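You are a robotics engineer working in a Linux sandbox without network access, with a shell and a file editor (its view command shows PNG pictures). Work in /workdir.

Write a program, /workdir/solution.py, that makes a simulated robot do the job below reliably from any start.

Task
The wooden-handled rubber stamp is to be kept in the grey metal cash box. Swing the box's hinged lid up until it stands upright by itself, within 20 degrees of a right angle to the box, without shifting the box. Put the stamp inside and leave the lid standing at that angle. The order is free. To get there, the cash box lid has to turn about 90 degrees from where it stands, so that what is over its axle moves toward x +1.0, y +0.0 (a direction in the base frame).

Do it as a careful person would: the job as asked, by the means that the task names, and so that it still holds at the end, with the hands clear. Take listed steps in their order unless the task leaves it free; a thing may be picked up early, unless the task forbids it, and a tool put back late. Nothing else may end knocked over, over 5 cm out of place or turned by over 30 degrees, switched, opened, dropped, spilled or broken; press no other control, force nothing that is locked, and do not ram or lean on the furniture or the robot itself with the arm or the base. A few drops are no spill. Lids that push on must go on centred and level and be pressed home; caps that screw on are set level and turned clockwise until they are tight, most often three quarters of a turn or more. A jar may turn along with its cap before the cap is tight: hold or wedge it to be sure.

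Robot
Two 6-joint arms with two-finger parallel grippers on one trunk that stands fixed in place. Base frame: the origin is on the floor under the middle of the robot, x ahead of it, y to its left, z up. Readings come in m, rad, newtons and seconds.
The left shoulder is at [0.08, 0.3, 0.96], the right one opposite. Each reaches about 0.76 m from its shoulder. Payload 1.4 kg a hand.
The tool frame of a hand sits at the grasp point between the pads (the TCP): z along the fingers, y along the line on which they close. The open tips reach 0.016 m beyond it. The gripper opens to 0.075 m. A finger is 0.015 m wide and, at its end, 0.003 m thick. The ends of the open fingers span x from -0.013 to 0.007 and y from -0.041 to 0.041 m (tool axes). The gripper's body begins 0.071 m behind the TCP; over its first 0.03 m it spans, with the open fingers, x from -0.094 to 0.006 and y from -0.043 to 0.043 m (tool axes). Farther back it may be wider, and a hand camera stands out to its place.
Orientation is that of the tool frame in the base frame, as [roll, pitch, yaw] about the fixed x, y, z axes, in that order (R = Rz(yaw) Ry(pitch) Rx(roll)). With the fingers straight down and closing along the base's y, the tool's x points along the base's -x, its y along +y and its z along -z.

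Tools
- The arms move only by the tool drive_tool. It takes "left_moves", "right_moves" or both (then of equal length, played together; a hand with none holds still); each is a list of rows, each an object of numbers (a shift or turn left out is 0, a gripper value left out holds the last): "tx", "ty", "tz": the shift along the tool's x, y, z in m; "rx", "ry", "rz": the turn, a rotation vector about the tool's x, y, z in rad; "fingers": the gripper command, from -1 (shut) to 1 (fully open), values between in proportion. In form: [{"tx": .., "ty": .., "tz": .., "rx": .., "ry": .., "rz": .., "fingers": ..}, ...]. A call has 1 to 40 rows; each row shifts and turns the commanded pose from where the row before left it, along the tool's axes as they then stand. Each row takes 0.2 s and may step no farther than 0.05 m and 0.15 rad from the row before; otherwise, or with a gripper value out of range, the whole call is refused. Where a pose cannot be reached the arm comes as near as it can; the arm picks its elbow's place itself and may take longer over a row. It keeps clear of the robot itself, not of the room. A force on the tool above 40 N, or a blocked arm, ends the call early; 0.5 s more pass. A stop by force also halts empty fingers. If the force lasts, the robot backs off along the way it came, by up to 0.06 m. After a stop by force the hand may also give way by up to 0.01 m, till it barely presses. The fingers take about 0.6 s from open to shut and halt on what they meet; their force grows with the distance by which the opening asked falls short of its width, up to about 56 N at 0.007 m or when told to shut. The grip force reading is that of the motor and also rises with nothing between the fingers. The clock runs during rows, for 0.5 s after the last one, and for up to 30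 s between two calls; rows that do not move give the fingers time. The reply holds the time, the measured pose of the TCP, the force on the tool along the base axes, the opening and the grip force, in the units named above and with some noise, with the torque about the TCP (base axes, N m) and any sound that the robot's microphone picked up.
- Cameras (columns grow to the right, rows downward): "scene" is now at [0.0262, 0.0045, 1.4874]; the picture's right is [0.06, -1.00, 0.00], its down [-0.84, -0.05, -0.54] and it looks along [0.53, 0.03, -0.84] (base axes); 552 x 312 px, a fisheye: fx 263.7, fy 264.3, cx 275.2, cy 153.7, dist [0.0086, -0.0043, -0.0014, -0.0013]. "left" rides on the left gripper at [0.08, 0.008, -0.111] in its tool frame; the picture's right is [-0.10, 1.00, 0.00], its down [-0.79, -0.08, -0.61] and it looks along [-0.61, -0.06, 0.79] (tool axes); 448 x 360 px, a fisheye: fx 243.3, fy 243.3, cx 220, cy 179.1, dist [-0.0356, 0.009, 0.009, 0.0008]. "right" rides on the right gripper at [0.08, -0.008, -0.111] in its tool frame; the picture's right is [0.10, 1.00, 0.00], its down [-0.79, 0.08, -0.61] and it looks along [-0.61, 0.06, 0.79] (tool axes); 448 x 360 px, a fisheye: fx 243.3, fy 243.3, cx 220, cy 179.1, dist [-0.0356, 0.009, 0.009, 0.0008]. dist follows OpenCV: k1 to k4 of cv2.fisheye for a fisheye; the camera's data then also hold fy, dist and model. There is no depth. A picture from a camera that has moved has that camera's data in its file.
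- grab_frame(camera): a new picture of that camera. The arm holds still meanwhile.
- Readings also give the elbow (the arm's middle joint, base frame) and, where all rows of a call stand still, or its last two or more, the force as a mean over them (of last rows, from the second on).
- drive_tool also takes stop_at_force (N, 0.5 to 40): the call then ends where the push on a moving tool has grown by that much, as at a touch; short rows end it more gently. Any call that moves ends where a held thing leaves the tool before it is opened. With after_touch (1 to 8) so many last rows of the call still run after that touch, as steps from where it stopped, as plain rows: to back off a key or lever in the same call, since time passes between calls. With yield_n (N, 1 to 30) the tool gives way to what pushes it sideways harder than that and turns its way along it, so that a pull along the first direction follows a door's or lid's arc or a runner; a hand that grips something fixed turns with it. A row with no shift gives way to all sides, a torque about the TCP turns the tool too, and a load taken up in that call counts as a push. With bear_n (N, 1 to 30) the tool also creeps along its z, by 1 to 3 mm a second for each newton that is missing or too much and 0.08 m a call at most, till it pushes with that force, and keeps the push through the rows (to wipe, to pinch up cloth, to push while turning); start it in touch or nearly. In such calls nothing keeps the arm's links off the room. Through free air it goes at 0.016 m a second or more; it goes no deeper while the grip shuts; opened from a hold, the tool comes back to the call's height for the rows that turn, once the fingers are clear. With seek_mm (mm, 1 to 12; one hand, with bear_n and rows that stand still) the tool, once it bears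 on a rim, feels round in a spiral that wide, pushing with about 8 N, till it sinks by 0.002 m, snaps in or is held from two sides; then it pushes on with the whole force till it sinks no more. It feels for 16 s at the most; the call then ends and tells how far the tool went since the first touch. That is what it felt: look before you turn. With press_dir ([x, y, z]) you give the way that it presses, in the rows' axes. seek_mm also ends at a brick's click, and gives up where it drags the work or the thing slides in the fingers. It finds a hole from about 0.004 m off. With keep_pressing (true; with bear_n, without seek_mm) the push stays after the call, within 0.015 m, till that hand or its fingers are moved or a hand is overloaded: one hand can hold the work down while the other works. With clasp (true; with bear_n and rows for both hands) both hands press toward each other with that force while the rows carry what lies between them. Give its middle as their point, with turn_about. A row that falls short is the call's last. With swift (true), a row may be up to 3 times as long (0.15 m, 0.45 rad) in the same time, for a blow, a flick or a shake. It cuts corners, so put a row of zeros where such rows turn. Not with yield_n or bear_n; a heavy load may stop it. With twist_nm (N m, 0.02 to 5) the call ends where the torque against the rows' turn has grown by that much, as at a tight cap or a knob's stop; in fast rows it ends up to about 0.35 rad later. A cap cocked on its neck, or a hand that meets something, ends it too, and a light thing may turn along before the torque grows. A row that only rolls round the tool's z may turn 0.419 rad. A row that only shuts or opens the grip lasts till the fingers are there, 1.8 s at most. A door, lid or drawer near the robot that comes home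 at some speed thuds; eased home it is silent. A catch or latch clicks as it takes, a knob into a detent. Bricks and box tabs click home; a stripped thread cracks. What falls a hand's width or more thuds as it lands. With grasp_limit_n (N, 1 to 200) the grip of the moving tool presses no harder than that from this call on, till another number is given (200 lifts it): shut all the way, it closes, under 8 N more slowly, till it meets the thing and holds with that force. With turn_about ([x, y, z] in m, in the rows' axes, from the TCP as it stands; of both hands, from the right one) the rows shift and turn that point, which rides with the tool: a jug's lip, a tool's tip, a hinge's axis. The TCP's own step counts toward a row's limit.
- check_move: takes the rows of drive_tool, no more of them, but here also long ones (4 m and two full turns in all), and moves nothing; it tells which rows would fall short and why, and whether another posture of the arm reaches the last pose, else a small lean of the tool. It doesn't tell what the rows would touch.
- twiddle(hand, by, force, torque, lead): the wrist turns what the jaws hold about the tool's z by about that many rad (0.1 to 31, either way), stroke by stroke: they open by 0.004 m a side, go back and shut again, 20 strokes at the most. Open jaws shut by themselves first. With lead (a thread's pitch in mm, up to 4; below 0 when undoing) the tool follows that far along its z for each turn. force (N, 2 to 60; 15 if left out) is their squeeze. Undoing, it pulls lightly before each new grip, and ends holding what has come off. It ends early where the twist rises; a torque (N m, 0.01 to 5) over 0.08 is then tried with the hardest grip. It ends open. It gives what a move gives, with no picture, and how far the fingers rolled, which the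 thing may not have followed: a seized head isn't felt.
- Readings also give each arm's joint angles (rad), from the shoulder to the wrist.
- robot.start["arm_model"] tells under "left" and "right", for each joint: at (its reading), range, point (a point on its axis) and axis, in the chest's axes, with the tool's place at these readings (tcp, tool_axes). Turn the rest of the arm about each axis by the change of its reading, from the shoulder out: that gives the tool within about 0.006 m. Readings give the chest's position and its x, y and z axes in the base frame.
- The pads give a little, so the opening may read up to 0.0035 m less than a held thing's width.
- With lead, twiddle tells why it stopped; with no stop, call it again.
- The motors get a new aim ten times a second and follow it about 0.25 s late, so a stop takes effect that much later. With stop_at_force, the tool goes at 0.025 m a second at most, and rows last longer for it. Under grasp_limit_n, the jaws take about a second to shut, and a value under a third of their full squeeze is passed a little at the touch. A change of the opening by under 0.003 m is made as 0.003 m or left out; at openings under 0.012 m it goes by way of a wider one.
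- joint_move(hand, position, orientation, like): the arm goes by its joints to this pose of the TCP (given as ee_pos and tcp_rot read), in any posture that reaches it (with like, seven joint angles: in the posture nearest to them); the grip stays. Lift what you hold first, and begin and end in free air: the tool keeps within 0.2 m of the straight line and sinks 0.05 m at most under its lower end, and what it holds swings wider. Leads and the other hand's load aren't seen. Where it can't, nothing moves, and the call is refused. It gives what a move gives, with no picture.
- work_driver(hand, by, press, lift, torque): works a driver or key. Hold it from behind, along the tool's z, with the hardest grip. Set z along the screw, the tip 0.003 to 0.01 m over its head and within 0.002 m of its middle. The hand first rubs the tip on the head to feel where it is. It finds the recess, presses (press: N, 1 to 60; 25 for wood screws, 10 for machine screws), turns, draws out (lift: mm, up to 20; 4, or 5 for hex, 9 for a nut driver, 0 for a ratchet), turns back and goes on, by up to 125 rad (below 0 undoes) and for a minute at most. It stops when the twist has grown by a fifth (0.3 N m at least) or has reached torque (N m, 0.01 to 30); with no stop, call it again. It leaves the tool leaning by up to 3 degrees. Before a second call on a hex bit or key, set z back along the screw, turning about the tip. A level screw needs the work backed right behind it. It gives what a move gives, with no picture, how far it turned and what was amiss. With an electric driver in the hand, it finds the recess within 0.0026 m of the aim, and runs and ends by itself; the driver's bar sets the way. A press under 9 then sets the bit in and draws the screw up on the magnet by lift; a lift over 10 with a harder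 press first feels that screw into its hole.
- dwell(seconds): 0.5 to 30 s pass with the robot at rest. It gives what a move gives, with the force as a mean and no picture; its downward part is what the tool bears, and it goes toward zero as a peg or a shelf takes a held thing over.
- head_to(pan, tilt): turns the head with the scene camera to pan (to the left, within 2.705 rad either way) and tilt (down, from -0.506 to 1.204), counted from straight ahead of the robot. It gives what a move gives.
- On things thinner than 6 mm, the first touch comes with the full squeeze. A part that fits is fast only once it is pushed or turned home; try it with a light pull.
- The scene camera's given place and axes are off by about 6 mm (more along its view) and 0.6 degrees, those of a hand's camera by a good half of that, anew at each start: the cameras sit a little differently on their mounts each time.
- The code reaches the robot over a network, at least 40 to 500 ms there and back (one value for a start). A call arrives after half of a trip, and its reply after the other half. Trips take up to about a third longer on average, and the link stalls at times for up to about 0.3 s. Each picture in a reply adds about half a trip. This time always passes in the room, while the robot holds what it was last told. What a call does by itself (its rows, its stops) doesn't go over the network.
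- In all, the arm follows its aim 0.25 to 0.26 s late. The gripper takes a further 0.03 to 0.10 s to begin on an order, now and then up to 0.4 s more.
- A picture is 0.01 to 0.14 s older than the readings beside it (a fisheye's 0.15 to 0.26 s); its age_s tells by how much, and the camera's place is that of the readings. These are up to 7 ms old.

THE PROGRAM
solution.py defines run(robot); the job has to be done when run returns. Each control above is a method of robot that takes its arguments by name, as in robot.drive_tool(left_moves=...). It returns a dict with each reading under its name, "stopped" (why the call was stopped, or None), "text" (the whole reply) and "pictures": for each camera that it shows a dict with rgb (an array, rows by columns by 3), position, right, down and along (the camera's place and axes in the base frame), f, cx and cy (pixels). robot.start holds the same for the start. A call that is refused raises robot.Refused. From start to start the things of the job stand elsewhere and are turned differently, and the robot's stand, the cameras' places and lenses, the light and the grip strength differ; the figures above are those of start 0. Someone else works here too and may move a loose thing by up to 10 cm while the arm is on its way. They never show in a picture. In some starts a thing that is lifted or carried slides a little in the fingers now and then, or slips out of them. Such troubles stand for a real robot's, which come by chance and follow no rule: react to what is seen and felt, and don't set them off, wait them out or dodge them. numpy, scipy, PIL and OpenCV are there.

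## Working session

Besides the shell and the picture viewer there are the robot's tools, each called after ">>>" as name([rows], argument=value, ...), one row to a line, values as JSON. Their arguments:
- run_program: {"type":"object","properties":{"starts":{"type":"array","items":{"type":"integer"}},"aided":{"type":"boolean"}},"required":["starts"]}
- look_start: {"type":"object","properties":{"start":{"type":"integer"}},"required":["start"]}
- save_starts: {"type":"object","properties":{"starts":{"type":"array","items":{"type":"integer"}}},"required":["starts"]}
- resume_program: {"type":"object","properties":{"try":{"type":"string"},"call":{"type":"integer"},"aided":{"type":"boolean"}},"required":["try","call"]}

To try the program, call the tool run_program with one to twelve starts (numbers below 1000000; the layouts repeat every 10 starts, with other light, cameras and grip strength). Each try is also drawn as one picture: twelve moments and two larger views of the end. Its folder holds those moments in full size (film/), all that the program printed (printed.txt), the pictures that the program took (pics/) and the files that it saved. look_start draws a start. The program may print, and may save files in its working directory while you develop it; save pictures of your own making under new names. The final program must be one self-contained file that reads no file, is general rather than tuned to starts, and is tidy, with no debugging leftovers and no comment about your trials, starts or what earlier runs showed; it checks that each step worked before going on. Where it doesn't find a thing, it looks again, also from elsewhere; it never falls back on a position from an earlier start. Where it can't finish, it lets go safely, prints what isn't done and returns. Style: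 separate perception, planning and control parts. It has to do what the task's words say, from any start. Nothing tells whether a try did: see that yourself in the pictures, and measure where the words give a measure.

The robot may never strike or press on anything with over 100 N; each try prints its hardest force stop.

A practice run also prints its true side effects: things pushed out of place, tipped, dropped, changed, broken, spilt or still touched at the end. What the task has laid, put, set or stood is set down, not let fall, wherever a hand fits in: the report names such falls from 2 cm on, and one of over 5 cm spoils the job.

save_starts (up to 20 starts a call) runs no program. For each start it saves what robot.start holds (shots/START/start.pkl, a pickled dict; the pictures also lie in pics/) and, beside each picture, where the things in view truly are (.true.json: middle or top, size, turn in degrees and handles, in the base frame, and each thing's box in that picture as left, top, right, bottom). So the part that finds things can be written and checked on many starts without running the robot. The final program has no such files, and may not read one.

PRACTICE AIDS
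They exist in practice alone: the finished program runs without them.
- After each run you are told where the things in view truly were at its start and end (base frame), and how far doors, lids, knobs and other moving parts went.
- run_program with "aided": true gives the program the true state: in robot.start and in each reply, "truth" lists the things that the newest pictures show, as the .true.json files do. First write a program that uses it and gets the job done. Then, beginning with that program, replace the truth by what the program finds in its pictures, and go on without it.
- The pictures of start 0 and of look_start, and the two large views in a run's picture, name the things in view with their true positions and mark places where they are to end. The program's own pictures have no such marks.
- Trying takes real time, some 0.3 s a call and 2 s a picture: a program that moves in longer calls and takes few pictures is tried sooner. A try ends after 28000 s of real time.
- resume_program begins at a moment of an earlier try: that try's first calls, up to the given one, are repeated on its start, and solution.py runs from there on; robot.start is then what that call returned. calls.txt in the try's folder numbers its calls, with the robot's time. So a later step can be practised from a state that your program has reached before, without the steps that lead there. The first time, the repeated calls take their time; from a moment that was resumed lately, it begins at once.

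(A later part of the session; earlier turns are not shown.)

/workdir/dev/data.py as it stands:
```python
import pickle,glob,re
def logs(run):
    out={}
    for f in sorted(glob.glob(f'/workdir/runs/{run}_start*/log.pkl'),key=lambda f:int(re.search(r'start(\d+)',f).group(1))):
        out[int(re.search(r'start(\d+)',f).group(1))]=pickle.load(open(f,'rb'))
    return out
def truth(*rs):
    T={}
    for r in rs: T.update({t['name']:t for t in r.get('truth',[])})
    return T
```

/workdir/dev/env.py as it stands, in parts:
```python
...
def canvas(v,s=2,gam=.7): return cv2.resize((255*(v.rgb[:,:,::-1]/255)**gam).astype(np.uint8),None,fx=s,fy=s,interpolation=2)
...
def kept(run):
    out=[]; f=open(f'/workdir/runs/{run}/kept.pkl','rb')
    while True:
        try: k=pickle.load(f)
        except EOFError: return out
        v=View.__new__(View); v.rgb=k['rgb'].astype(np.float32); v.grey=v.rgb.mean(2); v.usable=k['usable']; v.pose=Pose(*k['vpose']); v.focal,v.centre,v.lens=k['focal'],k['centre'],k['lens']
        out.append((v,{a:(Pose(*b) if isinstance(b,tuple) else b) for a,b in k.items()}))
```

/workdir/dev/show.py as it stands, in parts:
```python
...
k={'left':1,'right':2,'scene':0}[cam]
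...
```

```bash
cd /workdir && cat src/k_job.py dev/note.py dev/build.sh dev/env.py dev/tplan.py
```

```text
# =============================================================================
# Control: the steps of the job
# =============================================================================

def reach_under_lip(hand, plan):
    """Brings the finger to the front wall below the lip, checking its place on the way."""
    hand.move([plan.before_wall(0.04, 0.06), plan.before_wall(0.028, 0.036)], 0.02)
    for _ in range(5):
        if not hand.locate(hand.look()):
            raise Trouble("the box is not where it was")
        x, y, z = plan.tip_place(hand.pose)
        if x > -BOX_X - 0.015 and abs(y - plan.lane) < 0.005 and 0.036 < z < 0.05:
            hand.move_on(plan.before_wall(0.001, 0.048), plan.tip, 0.004)
            return
        hand.move_on(plan.before_wall(0.01, 0.042), plan.tip)
    raise Trouble("the finger does not get below the lip")


def swing_lid(hand, plan, deeper):
    """Lifts the lid step by step until it is past its balance."""
    lid_came = False
    for _ in range(45):
        hand.move_on(plan.next_step(hand.pose, deeper), plan.tip)
        angle = plan.tip_angle(hand.pose)
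        note("tip", 1e3 * (plan.tip_place(hand.pose) + BOX_X * X), np.degrees(angle), 1e3 * np.linalg.norm((plan.tip_place(hand.pose) - HINGE)[::2]))  #DEV
        if angle > plan.END_ANGLE - 0.02:
            return
        if hand.aim.gap(hand.read)[0] > 0.06:
            break
        if angle > np.radians(12) and not lid_came:
            lid_came = hand.fit_box(hand.look(), near=True) is None
            if not lid_came:
                raise Trouble("the finger slid off the lip")
    raise Trouble("the lid does not give")


def open_lid(hand, site, deeper):
    plan = LidPlan(hand.arm, site.box)
    hand.locate_from(plan.lookouts())
    try:
        reach_under_lip(hand, plan)
        swing_lid(hand, plan, deeper)
        site.lid = LID_STOP
    finally:
        back = hand.pose.shifted(site.box.R @ (-0.1 if site.lid else -0.04, 0, 0))
        hand.move([back], 0.02)


class Transfer:
    """Takes the stamp from where it rests and sets it down in the box, with one hand."""

    def __init__(self, hand, site):
        self.hand, self.site = hand, site
        self.plan = StampPlan(hand.arm, site, hand.mount)
        self.grip = self.held = None

    def run(self):
        hand = self.hand
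        hand.locate_from(self.plan.lookouts())
        self.approach()
        try:
            self.close_in()
            self.grasp()
            self.carry()
            self.lower()
        finally:
            self.leave()

    def finder(self):
        return WoodFinder(self.hand.look(), self.hand.camera, self.site)

    def accept(self, stamp):
        """Takes over the resting stamp's pose; its floor tells how high the hand truly is."""
        if stamp is None:
            raise Trouble("the stamp is not where it was")
        rise = np.clip(self.site.floor_under(stamp(STAMP_MIDDLE)) - stamp_bottom(stamp), -0.01, 0.01)
        self.hand.arm.drift = self.hand.arm.drift + rise * Z
        self.site.stamp = stamp.shifted(rise * Z)
        note("accept", self.site.stamp.p, rise)  #DEV

    def approach(self):
        """Goes to stand off from the stamp, and follows if it has been moved meanwhile."""
        for _ in range(5):
            expected = self.site.stamp
            _, self.grip, opening = self.plan.grip()
            if self.grip is None:
                raise Trouble("the hand cannot get at the stamp")
            note("grip", self.grip.hold, self.grip.tilt, self.grip.pad, opening)  #DEV
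            self.hand.travel(self.grip.standoff(expected))
            self.accept(self.finder().search())
            if stamp_distance(expected.inv(self.site.stamp(STAMP_BODY))).max() < 0.008:
                self.hand.set_fingers(opening)
                return
        raise Trouble("the stamp does not stay in one place")

    def close_in(self):
        """Brings the open fingers round the stamp, looking after every step."""
        hand, grip = self.hand, self.grip
        for back in (0.035, 0.015, 0, 0, 0, 0):
            hand.move_on(grip.tool(self.site.stamp, back), grip.pad)
            self.accept(self.finder().track(self.site.stamp, 0.005, 0.03))
            miss = np.abs(hand.pose.inv(self.site.stamp(grip.hold)) - grip.pad)
            note("miss", back, 1e3 * (hand.pose.inv(self.site.stamp(grip.hold)) - grip.pad))  #DEV
            if np.all(miss < (0.004, 0.003, 0.004)):
                return
        if np.any(miss > 0.007):
            raise Trouble("the fingers do not get round the stamp")

    @property
    def holding(self):
        return self.held is not None and self.hand.opening > 0.008

    def grasp(self):
        self.hand.set_fingers(0.0)
        self.origin = self.hand.pose
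        self.held = self.hand.pose.inv @ self.site.stamp
        self.site.stamp = None
        self.check_hold()

    def check_hold(self):
        """Sees how the stamp sits in the fingers. Gives the picture, with the stamp ruled out."""
        if not self.holding:
            raise Trouble("the fingers are empty")
        finder = self.finder()
        stamp = finder.track(self.hand.pose @ self.held, 0.004, 0.15, self.grip.hold)
        if stamp is not None:
            self.held = self.hand.pose.inv @ stamp
        note("held", 1e3 * self.held(self.grip.hold), (self.hand.pose @ self.held).R[2], stamp_bottom(self.hand.pose @ self.held) - self.site.box.p[2])  #DEV
        finder.view.hide((self.hand.mount.inv @ self.held)(STAMP_BODY[::2]))
        return finder.view

    def carry(self):
        """Lifts the stamp and brings it over a free spot in the box."""
        hand, plan = self.hand, self.plan
        hand.move([plan.over_rim(hand.pose, self.held)], 0.012)
        self.check_hold()
        self.choose_spot()
        hand.travel(plan.over_rim(self.target @ self.held.inv, self.held), self.held)
        if not hand.locate(self.check_hold()):
            raise Trouble("the box is not where it was")

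    def choose_spot(self):
        pose = self.hand.pose
        cost, tool, self.release = self.plan.set_down(pose, pose @ self.held, self.grip.width)
        if not np.isfinite(cost):
            raise Trouble("the stamp does not go into the box as it is held")
        self.target = tool @ self.held
        note("spot", cost, self.site.box.inv(self.target.p), self.release)  #DEV

    def lower(self):
        hand = self.hand
        for _ in range(14):
            stamp = hand.pose @ self.held
            height = stamp_bottom(stamp) - stamp_bottom(self.target)
            off = np.linalg.norm((stamp.p - self.target.p)[:2])
            note("lower", height, 1e3 * (stamp.p - self.target.p), np.degrees(turn_vector(stamp.R @ self.target.R.T)))  #DEV
            if height < 0.002:
                break
            goal = height if off > 0.007 and height > 0.05 else max(height - 0.022, -0.003)
            hand.move_on(self.target.shifted(goal * Z) @ self.held.inv, self.held.p)
            hand.locate(self.check_hold())
        hand.set_fingers(self.release)
        self.site.stamp, self.held = hand.pose @ self.held, None

    def leave(self):
        hand = self.hand
        if self.held is not None and not self.holding:
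            hand.set_fingers(0.06)
        hand.move([hand.pose.shifted(0.055 * Z - 0.02 * hand.pose.R[:, 2])], 0.012)


def run(robot):
    site = Site()
    head = Head(robot, site)
    hands = [Hand(robot, side, site) for side in ("left", "right")]
    lid_tries = 0
    for _ in range(6):
        try:
            for hand in hands:
                hand.park()
            head.survey()
            if not site.lid_stands:
                lid_tries += 1
                open_lid(hands[0], site, 0.0007 * (lid_tries - 1))
            elif site.stamp_stored:
                print("Done: the stamp is in the box and the lid stands open.")
                return
            else:
                Transfer(hands[1], site).run()
        except Trouble as trouble:
            print(f"Setback: {trouble}.")
            note("TROUBLE", trouble)  #DEV
np.set_printoptions(precision=4, suppress=True, linewidth=200)  #DEV
def note(*a): print(*[np.round(x, 4) if isinstance(x, (float, list)) else x for x in a], file=open('notes.txt', 'a'))  #DEV
import pickle  #DEV
KEPT = []  #DEV
def keep(view, **k):  #DEV
    KEPT.append(dict(rgb=view.rgb.astype(np.uint8), usable=view.usable, vpose=(view.pose.p, view.pose.R), focal=view.focal, centre=view.centre, lens=view.lens, **{a: ((b.p, b.R) if isinstance(b, Pose) else b) for a, b in k.items()}))  #DEV
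    pickle.dump(KEPT[-1], open("kept.pkl", "ab"))  #DEV
def trace(h):  #DEV
    T = {t['name']: t for t in h.reply.get('truth', [])}  #DEV
    extra = [l for l in h.reply['text'].split('\n') if not l.startswith(('time', 'left', 'right', 'chest', 'head'))]  #DEV
    note('   .', h.side[0], h.reply['time'], h.pose.p, 'lag', (1e3 * (h.aim.p - h.read.p)).round(1), 'F', h.reply[h.side + '_force'], 'op', h.opening, *([T.get('cash box lid', {}).get('now'), T.get('cash box', {}).get('centre'), T.get('cash box', {}).get('yaw'), *[T.get('rubber stamp', {}).get(k) for k in ('centre', 'yaw', 'tilt')]] if T else []), *extra)  #DEV
#!/bin/bash
# dev/build.sh dev|final
cd /workdir
if [ "$1" = final ]; then cat src/*.py | grep -v '#DEV$' > solution.py; else cat src/*.py dev/note.py $2 > solution.py; fi
python -m py_compile solution.py && rm -rf __pycache__ && wc -l solution.py
import sys,glob,pickle,time,json; sys.path.insert(0,'/workdir/dev')
from mont import mont
from data import *
for f in sorted(glob.glob('/workdir/src/*.py'))+['/workdir/dev/note.py']: exec(compile(open(f).read(),f,'exec'))
def toolpose(r,side): return Pose(r[side+'_ee_pos'],Rotation.from_euler('xyz',r[side+'_tcp_rot']).as_matrix())
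def loadv(f):
    p=json.load(open(f[:-4]+'.json')); p['rgb']=cv2.imread(f)[:,:,::-1].copy(); return View(p)
def canvas(v,s=2,gam=.7): return cv2.resize((255*(v.rgb[:,:,::-1]/255)**gam).astype(np.uint8),None,fx=s,fy=s,interpolation=2)
def dots(im,px,s,col):
    for p in px: cv2.circle(im,tuple(int(round(q)) for q in((p+.5)*s-.5)),1,col,-1)
    return im
def draw(v,fit,s=2):
    im=canvas(v,s); px=v.pixels(fit.pose(fit.debug[0]['point']))
    dots(im,px[fit.hits],s,(0,255,0)); return dots(im,px[~fit.hits],s,(0,0,255))
def kept(run):
    out=[]; f=open(f'/workdir/runs/{run}/kept.pkl','rb')
    while True:
        try: k=pickle.load(f)
        except EOFError: return out
        v=View.__new__(View); v.rgb=k['rgb'].astype(np.float32); v.grey=v.rgb.mean(2); v.usable=k['usable']; v.pose=Pose(*k['vpose']); v.focal,v.centre,v.lens=k['focal'],k['centre'],k['lens']
        out.append((v,{a:(Pose(*b) if isinstance(b,tuple) else b) for a,b in k.items()}))
exec(open('/workdir/dev/env.py').read())
note=lambda *a: None
MOUNT={'right':Pose((0.08,-0.008,-0.111),Rotation.from_matrix(np.array([[.1,1,0],[-.79,.08,-.61],[-.61,.06,.79]]).T).as_matrix()),'left':Pose((0.08,0.008,-0.111),Rotation.from_matrix(np.array([[-.1,1,0],[-.79,-.08,-.61],[-.61,-.06,.79]]).T).as_matrix())}
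def mk(s):
    st=pickle.load(open(f'/workdir/shots/{s}/start.pkl','rb')); T={}
    for f in glob.glob(f'/workdir/shots/{s}/pics/*.true.json'): T.update({t['name']:t for t in json.load(open(f))['things']})
    site=Site(); site.box=Pose((*T['cash box']['centre'][:2],.76)); site.lid=LID_STOP; site.coins=np.array([(-.02,.05,.004),(.01,.015,.004),(-.025,-.03,.004),(.015,-.06,.004)])
    site.stamp=Pose((*T['rubber stamp']['centre'][:2],.76),turn(np.radians(T['rubber stamp']['yaw'])*Z)); return st,site
def test(st,site,side='right'):
    arm=Arm(st,side); P=StampPlan(arm,site,MOUNT[side]); t=time.time(); c,g,op=P.grip(); t=time.time()-t
    if g is None: return None
    stamp=site.stamp; tool=g.tool(stamp); held=tool.inv@stamp
    body=np.r_[finger_points(.075),housing_points(MOUNT[side])]
    try:
        r0=plan_route(arm,site,body,P.lookouts()[0],g.standoff(stamp),0.03)
        site.stamp=None; c2,put,op2=P.set_down(tool,stamp,g.width); loc=site.box.inv@put@held
        r=plan_route(arm,site,np.r_[finger_points(.03),housing_points(MOUNT[side]),held(STAMP_BODY)],P.over_rim(tool,held),P.over_rim(put,held),0.017)
    except Trouble as e: return 'NOROUTE '+str(site.stamp is None)
    finally: site.stamp=stamp
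    hd=np.degrees(np.arctan2(-g.R[0,1],g.R[1,1])-arm.heading_to(tool.p))
    return f"c {c:.2f} ({c2:.2f}) hold {(g.hold*1e3).round()} tilt {g.tilt} head {hd:.0f} dep {g.pad[2]} op {op:.3f}/{op2:.3f} spot {(loc.p[:2]*1e3).round()} yaw {np.degrees(loc.yaw):.0f} turn {np.degrees(tool.gap(put)[1]):.0f} top {max(stamp_bottom(p@held) for p in r)-.76:.3f} look {arm.reaches(P.lookouts()).astype(int)} {t:.1f}s"
if __name__=='__main__':
    for s in range(10): print(s,test(*mk(s)))
```

```bash
cd /workdir; ls runs; ls runs/010_start1; cut -c1-230 runs/010_start1/notes.txt
```

```text
002_start0
003_start0
004_start0
005_start0
006_start0
007_start0
007_start1
007_start12
007_start16
007_start2
007_start3
007_start4
007_start5
007_start6
007_start7
007_start8
007_start9
008_start0
009_start1
009_start12
009_start2
009_start3
009_start4
009_start5
009_start6
009_start7
009_start8
009_start9
010_start1
010_start3
010_start5
calls.txt
film
film.png
kept.pkl
notes.txt
pics
printed.txt
solution.py
fit supports [0.5938]
fit supports [0.3348]
fit supports [0.3929]
fit supports [1.]
fit supports [0.5238]
fit supports [0.7024]
box [0.5979 0.1518 0.7692] 0.2277 0.0
search [0.9353] [20.9993]
stamp [ 0.6519 -0.1614  0.7653] [-0.0319  0.0015  0.9995] coins []
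route (0, 0) (0, 0) 21
   . l 15.0 [0.4485 0.1534 0.9295] lag [-0.3 -0.3  6. ] F [ 2.9 -2.3 -1.9] op 0.075 -0.0 [0.6   0.15  0.786] -90.0 [ 0.65  -0.163  0.799] -25.0 0
fit supports [0.7955 0.803 ]
mount support 0.803 [-0.056  -0.0903 -0.0652 -0.0743 -0.0511  0.0915]
fit supports [0.9762]
box parts [1.     0.9286]
locate [-1.1359  3.6554  8.222 ] [1.0678 0.3614 4.2778]
   . l 19.2 [0.4775 0.1293 0.8482] lag [ 1.5  1.1 -2.1] F [-2.1  0.6  2.8] op 0.075 -0.0 [0.6   0.15  0.786] -90.0 [ 0.65  -0.163  0.799] -25.0 0
fit supports [0.9896]
box parts [0.9836 1.    ]
locate [1.2641 1.5278 7.907 ] [ 1.1167 -0.2501  4.8123]
   . l 21.1 [0.4986 0.1294 0.8529] lag [-0.   2.1 -2.8] F [-2.3  1.2  2.7] op 0.075 -0.0 [0.6   0.15  0.786] -90.0 [ 0.65  -0.163  0.799] -25.0 0
fit supports [0.9684]
box parts [0.95 1.  ]
locate [1.6194 1.183  7.541 ] [ 1.0728 -0.5504  4.8858]
   . l 23.2 [0.5047 0.1326 0.8532] lag [1.  0.3 2.1] F [-1.6  0.5 -0.9] op 0.075 -0.0 [0.6   0.15  0.786] -90.0 [ 0.65  -0.163  0.799] -25.0 0
   . l 24.2 [0.5048 0.1321 0.8523] lag [ 2.6 -1.3  9. ] F [ 0.2 -0.5 -3.2] op 0.075 -0.0 [0.6   0.15  0.786] -90.0 [ 0.65  -0.163  0.799] -25.0 0
tip [ -2.7073 -19.0032  42.0756] -3.9497 173.1184
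   . l 25.2 [0.5077 0.1307 0.8587] lag [ 2.  -1.8  8.6] F [ 0.3 -1.4  0.3] op 0.075 -0.0 [0.6   0.15  0.786] -90.0 [ 0.65  -0.163  0.799] -25.0 0
tip [  0.085  -20.3016  48.4608] -1.8672 170.0053
   . l 26.1 [0.5071 0.1294 0.8622] lag [ 2.  -1.2 11.1] F [ 1.6 -1.4 -4.5] op 0.075 -0.0 [0.6   0.15  0.786] -90.0 [ 0.65  -0.163  0.799] -25.0 0
tip [ -0.6682 -21.4716  51.9398] -0.6916 170.6807
   . l 27.1 [0.5072 0.1298 0.8657] lag [ 2.  -1.2 13.6] F [ 2.4 -1.9 -5. ] op 0.075 -0.0 [0.6   0.15  0.786] -90.0 [ 0.65  -0.163  0.799] -25.0 0
tip [ -0.971  -20.9056  55.3835] 0.4636 170.9766
   . l 28.1 [0.5073 0.1306 0.8664] lag [ 4.2 -2.1 18.9] F [-0.1 -0.2 -6.6] op 0.075 0.0 [0.6   0.15  0.786] -90.0 [ 0.65  -0.163  0.799] -25.0 0
tip [ -1.4256 -19.7653  56.0165] 0.6739 171.4374
   . l 29.0 [0.5076 0.1303 0.8676] lag [ 6.7 -3.  23.7] F [ 0.3 -0.3 -5.5] op 0.075 0.3 [0.6   0.15  0.786] -90.0 [ 0.65  -0.163  0.799] -25.0 0
tip [ -1.6683 -19.8061  57.159 ] 1.0542 171.6973
   . l 30.0 [0.5083 0.1299 0.8702] lag [ 8.9 -3.8 27.1] F [-1.8  0.1 -5.3] op 0.075 1.1 [0.6   0.15  0.786] -90.0 [ 0.65  -0.163  0.799] -25.0 0
tip [ -1.5408 -19.7904  59.7138] 1.9077 171.6359
   . l 30.9 [0.509  0.1299 0.8735] lag [11.1 -5.  29.8] F [-2.4  1.3 -6.6] op 0.075 2.2 [0.6   0.15  0.786] -90.0 [ 0.65  -0.163  0.799] -25.0 0
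tip [ -1.2266 -19.4789  62.9917] 3.006 171.4625
   . l 32.3 [0.5136 0.1291 0.8948] lag [10.3 -5.7 29.1] F [-3.7  0.4 -5.1] op 0.075 9.4 [0.6   0.15  0.786] -90.0 [ 0.65  -0.163  0.799] -25.0 0
tip [  3.4188 -20.168   84.3029] 10.31 169.3149
   . l 33.7 [0.5179 0.1284 0.9164] lag [ 9.6 -5.9 27.6] F [-3.4  0.7 -4.8] op 0.075 16.6 [0.6   0.15  0.786] -90.0 [ 0.65  -0.163  0.799] -25.0 0
tip [  8.3488 -20.7374 105.974 ] 17.8236 169.8011
fit supports [0.2857 0.2785 0.2857 0.2857]
box parts [0.2308 0.4   ]
   . l 37.7 [0.5245 0.1281 0.9371] lag [ 9.6 -5.9 26.1] F [-3.7  1.1 -4.6] op 0.075 24.0 [0.6   0.15  0.786] -90.0 [ 0.65  -0.163  0.799] -25.0 0
tip [ 16.1557 -20.8739 126.8327] 25.3337 170.2136
   . l 39.2 [0.5361 0.1284 0.9604] lag [ 7.6 -6.4 20.8] F [-1.3  0.1 -3. ] op 0.075 33.0 [0.6   0.15  0.786] -90.0 [ 0.65  -0.163  0.799] -25.0 0
tip [ 29.0212 -20.894  150.3096] 34.3389 170.7354
   . l 40.6 [0.5551 0.1275 0.9859] lag [ 5.  -5.7  7.5] F [-5.3  3.  -0.1] op 0.075 44.6 [0.6   0.15  0.786] -90.0 [ 0.65  -0.163  0.799] -25.0 0
tip [ 50.0605 -22.5984 176.1722] 45.5284 171.2061
   . l 42.0 [0.5723 0.1282 1.0016] lag [ 6.3 -4.4  0.5] F [-5.   3.   1.2] op 0.075 52.9 [0.6   0.15  0.786] -90.0 [ 0.65  -0.163  0.799] -25.0 0
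tip [ 68.982  -22.5326 192.2714] 53.849 171.2414
   . l 43.3 [0.5937 0.1288 1.0154] lag [ 4.8 -2.9 -7.5] F [-5.4  2.6  1.2] op 0.075 61.9 [0.6   0.15  0.786] -90.0 [ 0.65  -0.163  0.799] -25.0 0
tip [ 91.8724 -22.96   206.4836] 62.8709 171.3335
   . l 44.7 [0.6131 0.1274 1.0072] lag [5.9 1.1 3.2] F [-4.8  0.8 -0.8] op 0.075 60.8 [0.6   0.15  0.786] -90.0 [ 0.65  -0.163  0.799] -25.0 0
tip [111.3582 -25.0995 198.3164] 67.886 155.7758
   . l 46.0 [0.6346 0.129  1.0115] lag [ 4.1  4.  -0.8] F [-5.1  2.9  0.5] op 0.075 66.2 [0.6   0.15  0.786] -90.0 [ 0.65  -0.163  0.799] -25.0 0
tip [133.3946 -24.3671 202.8035] 76.1798 153.2398
   . l 47.4 [0.6544 0.1337 1.0137] lag [ 3.6  3.3 -5.7] F [-5.8  1.6  0.7] op 0.075 73.7 [0.6   0.15  0.786] -90.0 [ 0.65  -0.163  0.799] -25.0 0
tip [153.3371 -20.4272 205.0738] 83.7059 151.9899
   . l 48.8 [0.6733 0.1355 1.0069] lag [ 3.3  1.5 -3.9] F [-5.4  2.3  1.9] op 0.075 105.0 [0.601 0.15  0.789] -90.0 [ 0.65  -0.163  0.799] -25.0 0
tip [172.1631 -19.1789 198.2754] 90.859 144.2917
   . l 49.9 [0.6899 0.1344 1.0075] lag [ 2.2  0.8 -4.9] F [-5.6  2.   0.7] op 0.075 105.0 [0.6   0.15  0.786] -90.0 [ 0.65  -0.163  0.799] -25.0 0
tip [188.7586 -20.3449 198.8754] 97.3777 146.0848
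   . l 51.9 [0.5932 0.1345 1.0002] lag [-3.3 -0.5  7.3] F [ 4.6 -1.9 -1.5] op 0.075 105.0 [0.6   0.15  0.786] -90.0 [ 0.65  -0.163  0.799] -25.0 0
route (0, 0) (0, 0) 33
   . l 59.3 [0.3024 0.3202 0.9874] lag [-2.5  0.   1.7] F [ 3.1 -0.5  0.7] op 0.075 105.0 [0.6   0.15  0.786] -90.0 [ 0.65  -0.163  0.799] -25.0 0
fit supports [0.817]
fit supports [0.3571]
fit supports [0.2723]
box [0.5997 0.1542 0.7671] 0.4192 105.0
search [0.9386] [21.1251]
stamp [ 0.6524 -0.1615  0.7643] [-0.0205  0.0046  0.9998] coins [ 0.0145 -0.0613  0.0086  0.0138 -0.0205  0.0497 -0.0254 -0.0319]
route (0, 0) (0, 0) 12
   . r 72.5 [0.5194 0.0015 0.9591] lag [ 1.4  2.1 -2. ] F [-4.2 -2.5 -0.1] op 0.075 105.0 [0.6   0.15  0.786] -90.0 [ 0.65  -0.163  0.799] -25.0 0
fit supports [0.8939]
mount support 0.8939 [-0.8271 -0.1201  1.9538 -0.2904 -0.3961 -0.2769]
fit supports [0.867]
box parts [1.]
locate [-7.8619  8.0522 15.993 ] [ 0.8297 -4.1217 -1.6049]
grip [0.    0.    0.061] 50 [-0.002  0.     0.   ] 0.067
route (0, 0) (0, 0) 12
   . r 84.7 [ 0.6084 -0.1755  0.887 ] lag [-2.5  2.  -4.7] F [1.6 0.7 0.8] op 0.075 105.0 [0.6   0.15  0.786] -90.0 [ 0.65  -0.163  0.799] -25.0 0
search [0.9427] [25.8915]
accept [ 0.6463 -0.1592  0.7678] 0.0047
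   . r 87.5 [ 0.6086 -0.1753  0.8917] lag [-2.7  1.8 -4.7] F [1.2 1.4 1.7] op 0.0671 105.0 [0.6   0.15  0.786] -90.0 [ 0.65  -0.163  0.799] -25.0 0
   . r 89.4 [ 0.6145 -0.1672  0.8451] lag [ 3.2  3.3 -0.1] F [-4.4 -1.1  1.6] op 0.0671 105.0 [0.6   0.15  0.786] -90.0 [ 0.65  -0.163  0.799] -25.0 0
track 0.9263 [ 0.0534  3.2551 -0.7326] [ 0.2239 -0.1804  0.8348]
accept [ 0.6466 -0.1557  0.7677] 0.0006
miss 0.035 [-7.9965  2.63   37.8345]
   . r 91.3 [ 0.6386 -0.1556  0.8414] lag [-0.1  0.6 -4.7] F [-3.3 -0.9 -0.9] op 0.0671 105.0 [0.6   0.15  0.786] -90.0 [ 0.65  -0.163  0.799] -25.0 0
track 0.9349 [ 0.5753  0.3491 -0.2914] [-0.7153 -0.029  -2.1457]
accept [ 0.6471 -0.1561  0.7677] 0.0003
miss 0.015 [ 6.1569 -1.4221 15.6073]
   . r 92.9 [ 0.6453 -0.1548  0.8269] lag [ 1.5  0.6 -4.5] F [-7.8 -1.8  1.2] op 0.0671 105.0 [0.6   0.15  0.786] -90.0 [ 0.65  -0.163  0.799] -25.0 0
track 0.9202 [ 0.6289 -0.4303  0.1331] [ 0.71   -0.2863  0.7318]
accept [ 0.6481 -0.1558  0.7675] -0.0003
miss 0 [-1.5175 -1.0694  1.3394]
   . r 94.7 [ 0.6463 -0.155   0.8269] lag [ 0.5  0.8 -4.8] F [-5.5 -1.4  0. ] op 0.0297 105.0 [0.6   0.15  0.786] -90.0 [ 0.65  -0.162  0.799] -25.0 0
track 0.916 [ 4.4656  2.0537 -2.2488] [ 1.4475 -1.4215  0.5352]
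held [-4.1217  0.14    6.0099] [0.0078 0.0148 0.9999] -0.0023
   . r 97.2 [ 0.6415 -0.1556  0.8874] lag [ 4.8  0.6 16.8] F [-3.7 -1.4 -3.1] op 0.0297 105.0 [0.6   0.15  0.786] -90.0 [ 0.645 -0.162  0.859] -25.0 2
track 0.8871 [-0.3269  1.5501 -0.3155] [-1.2981 -1.13   -0.4878]
held [-3.9923  1.7215  6.3124] [ 0.0074 -0.0166  0.9998] 0.0576
spot 1.802 [-0.032 -0.084  0.004] 0.067
route (0, 0) (0.025, 0) 11
   . r 102.2 [0.5669 0.0618 0.9136] lag [-1.4  1.2 -9.4] F [-3.3 -1.3  1.4] op 0.0297 105.0 [0.6   0.15  0.786] -90.0 [0.569 0.057 0.882] 12.0 3
track 0.8958 [ 0.6451  1.7364 -0.6797] [-3.6921 -0.1106 -2.6383]
held [-4.6585  2.2013  8.1066] [-0.0061 -0.0636  0.998 ] 0.0827
fit supports [0.8082 0.8151 0.8219 0.8151]
box parts [1.]
locate [-7.3365  5.6968 15.0035] [ 1.2194 -3.4244 -2.3771]
lower 0.072 [ 3.3461 -6.8353 73.4723] [-4.6743 -0.7717 -2.9216]
   . r 109.3 [0.5604 0.0626 0.8864] lag [ 3.  -0.3  9.7] F [-2.7 -0.2 -1. ] op 0.0297 105.0 [0.6   0.15  0.786] -90.0 [0.56  0.064 0.861] 15.0 2
track 0.9148 [0.8643 0.1887 0.1875] [0.3301 1.083  1.9506]
held [-5.2237  1.5831  8.4473] [-0.0353 -0.0063  0.9994] 0.0559
fit supports [0.8462 0.8601]
box parts [1.]
locate [-8.9783  8.4248 14.583 ] [ 0.909  -3.2392 -2.9425]
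lower 0.0513 [-7.6143  3.326  52.5918] [-1.1271  1.7515  2.313 ]
   . r 113.7 [0.5648 0.0638 0.8869] lag [ 3.2 -2.2  7.6] F [ 4.4  2.6 -1.1] op 0.0297 105.0 [0.6   0.15  0.786] -90.0 [0.566 0.063 0.862] 14.0 2
track 0.919 [ 0.4226  1.2561 -0.574 ] [-0.2656 -0.5808 -1.8636]
held [-5.5802  1.9     9.8105] [-0.011  -0.0131  0.9999] 0.0565
fit supports [0.8667]
box parts [1.]
locate [-9.2083  8.6014 14.5627] [ 0.7899 -3.3603 -2.9406]
lower 0.0525 [ 0.2895  3.6428 53.0219] [-0.7328  0.4273 -0.9124]
   . r 117.0 [0.567  0.0593 0.877 ] lag [ 1.4 -1.2 -5. ] F [-2.3 -1.3  1.1] op 0.0297 105.0 [0.6   0.15  0.786] -90.0 [0.569 0.058 0.853] 15.0 2
track 0.9179 [-0.1741  0.2305  0.0466] [-0.6689 -0.55   -1.1139]
held [-5.6713  2.1724  9.8664] [ 0.0019 -0.0167  0.9999] 0.047
fit supports [0.8366 0.817  0.8497 0.8235]
box parts [1.]
locate [-8.7568  8.2594 14.7136] [ 0.8965 -3.4458 -2.9241]
lower 0.0431 [ 3.7765 -1.2628 43.4409] [-0.866  -0.4206 -1.4986]
   . r 124.4 [0.5662 0.0587 0.8562] lag [-0.3 -0.3 -6.6] F [0.3 0.7 1.7] op 0.0297 105.0 [0.6   0.15  0.786] -90.0 [0.568 0.057 0.832] 15.0 3
track 0.9305 [ 0.1952 -1.5143  0.0986] [1.3578 0.8253 1.0136]
held [-5.0512  1.2149  8.8468] [-0.0087  0.0204  0.9998] 0.0261
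fit supports [0.7898 0.7962 0.8025 0.8025]
box parts [0.9677]
locate [-8.4809  8.4248 14.8581] [ 0.8826 -3.3241 -2.8143]
lower 0.0222 [ 1.4514 -0.8984 22.8432] [0.9529 0.922  0.3741]
   . r 132.2 [0.5645 0.0588 0.8333] lag [-1.  2. -6.] F [ 0.  -0.9  1.8] op 0.0297 105.0 [0.6   0.15  0.786] -90.0 [0.568 0.055 0.809] 15.0 2
track 0.9452 [5.8765 7.0956 0.1664] [16.8323  2.6773 -0.1312]
held [-10.9144   0.0313  15.8562] [0.0217 0.2986 0.9541] 0.0013
fit supports [0.7368 0.7368 0.7368 0.7434]
box parts [0.9649]
locate [-6.1238  5.4597 15.04  ] [ 1.0684 -3.2412 -2.6586]
lower -0.0025 [ 5.622  20.0399  2.7535] [17.0714  3.0902 -0.3282]
   . r 139.7 [0.5661 0.0565 0.8324] lag [-0.2  1.4 -5. ] F [-0.8 -0.9  0.8] op 0.0666 105.0 [0.6   0.15  0.786] -90.0 [0.564 0.059 0.803] 12.0 0
   . r 141.9 [0.5565 0.0431 0.8899] lag [ 1.5  0.1 10.1] F [ 2.4  2.6 -2. ] op 0.0666 105.0 [0.6   0.15  0.786] -90.0 [0.564 0.059 0.803] 12.0 0
route (0, 0) (0, 0) 21
   . r 146.9 [ 0.3059 -0.3177  0.9872] lag [-6.  -2.1 -0.2] F [2.  0.1 0.2] op 0.0666 105.0 [0.6   0.15  0.786] -90.0 [0.564 0.059 0.803] 12.0 0
fit supports [0.8571]
fit supports [0.2545]
fit supports [0.8661]
box [0.5999 0.1542 0.7669] 0.4401 105.0
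search [0.911] [18.9228]
stamp [0.5629 0.0628 0.7679] [-0.0063 -0.0193  0.9998] coins [ 0.0145 -0.0613  0.0086  0.0138 -0.0205  0.0497 -0.0254 -0.0319]
```

```bash
cd /workdir && cat dev/show.py dev/mont.py; cat > /tmp/v.py <<'EOF'
exec(open('/workdir/dev/env.py').read())
import sys
K=[k for k in kept(sys.argv[1]) if k[1]['side']==sys.argv[2]]
ims=[]
for v,d in K[slice(*eval(sys.argv[3]))]:
    im=canvas(v,1); ims.append(im)
cols=int(sys.argv[4])
while len(ims)%cols: ims.append(np.zeros_like(ims[0]))
cv2.imwrite('/workdir/view/a.png',np.vstack([np.hstack(ims[i:i+cols]) for i in range(0,len(ims),cols)]))
EOF
python /tmp/v.py 010_start1 right "(0,20)" 4
```

```text
import sys,glob; sys.path.insert(0,'dev')
from mont import *
def g(f,gam=0.7):
    return (255*(cv2.imread(f)/255.)**gam).astype(np.uint8)
run,cam,cols,scale=sys.argv[1],sys.argv[2],int(sys.argv[3]),float(sys.argv[4])
fs=sorted(glob.glob(f'runs/{run}*/pics/*{cam}.png'))[1:]
if len(sys.argv)>5 and sys.argv[5]!='-': fs=eval('fs'+sys.argv[5])
k={'left':1,'right':2,'scene':0}[cam]
ims=[np.rot90(g(f),k).copy() for f in fs]
if len(sys.argv)>6: ims=[eval('i'+sys.argv[6]) for i in ims]
cv2.imwrite('view/a.png',mont(ims,cols,scale,[f.split('/')[-1] for f in fs]))
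import sys, cv2, numpy as np
def mont(imgs, cols, scale=1.0, labels=None):
    imgs=[cv2.resize(i,None,fx=scale,fy=scale,interpolation=cv2.INTER_CUBIC if scale>1 else cv2.INTER_AREA) for i in imgs]
    h=max(i.shape[0] for i in imgs); w=max(i.shape[1] for i in imgs)
    rows=(len(imgs)+cols-1)//cols
    out=np.zeros((rows*h,cols*w,3),np.uint8)
    for k,i in enumerate(imgs):
        r,c=divmod(k,cols); out[r*h:r*h+i.shape[0],c*w:c*w+i.shape[1]]=i
        if labels: cv2.putText(out,str(labels[k]),(c*w+3,r*h+14),0,0.45,(0,255,255),1)
    return out
if __name__=='__main__':
    out,cols,scale=sys.argv[1],int(sys.argv[2]),float(sys.argv[3])
    fs=sys.argv[4:]
    cv2.imwrite(out,mont([cv2.imread(f) for f in fs],cols,scale,['/'.join(f.split('/')[-3:]).replace('pics/','').replace('.png','') for f in fs]))
```

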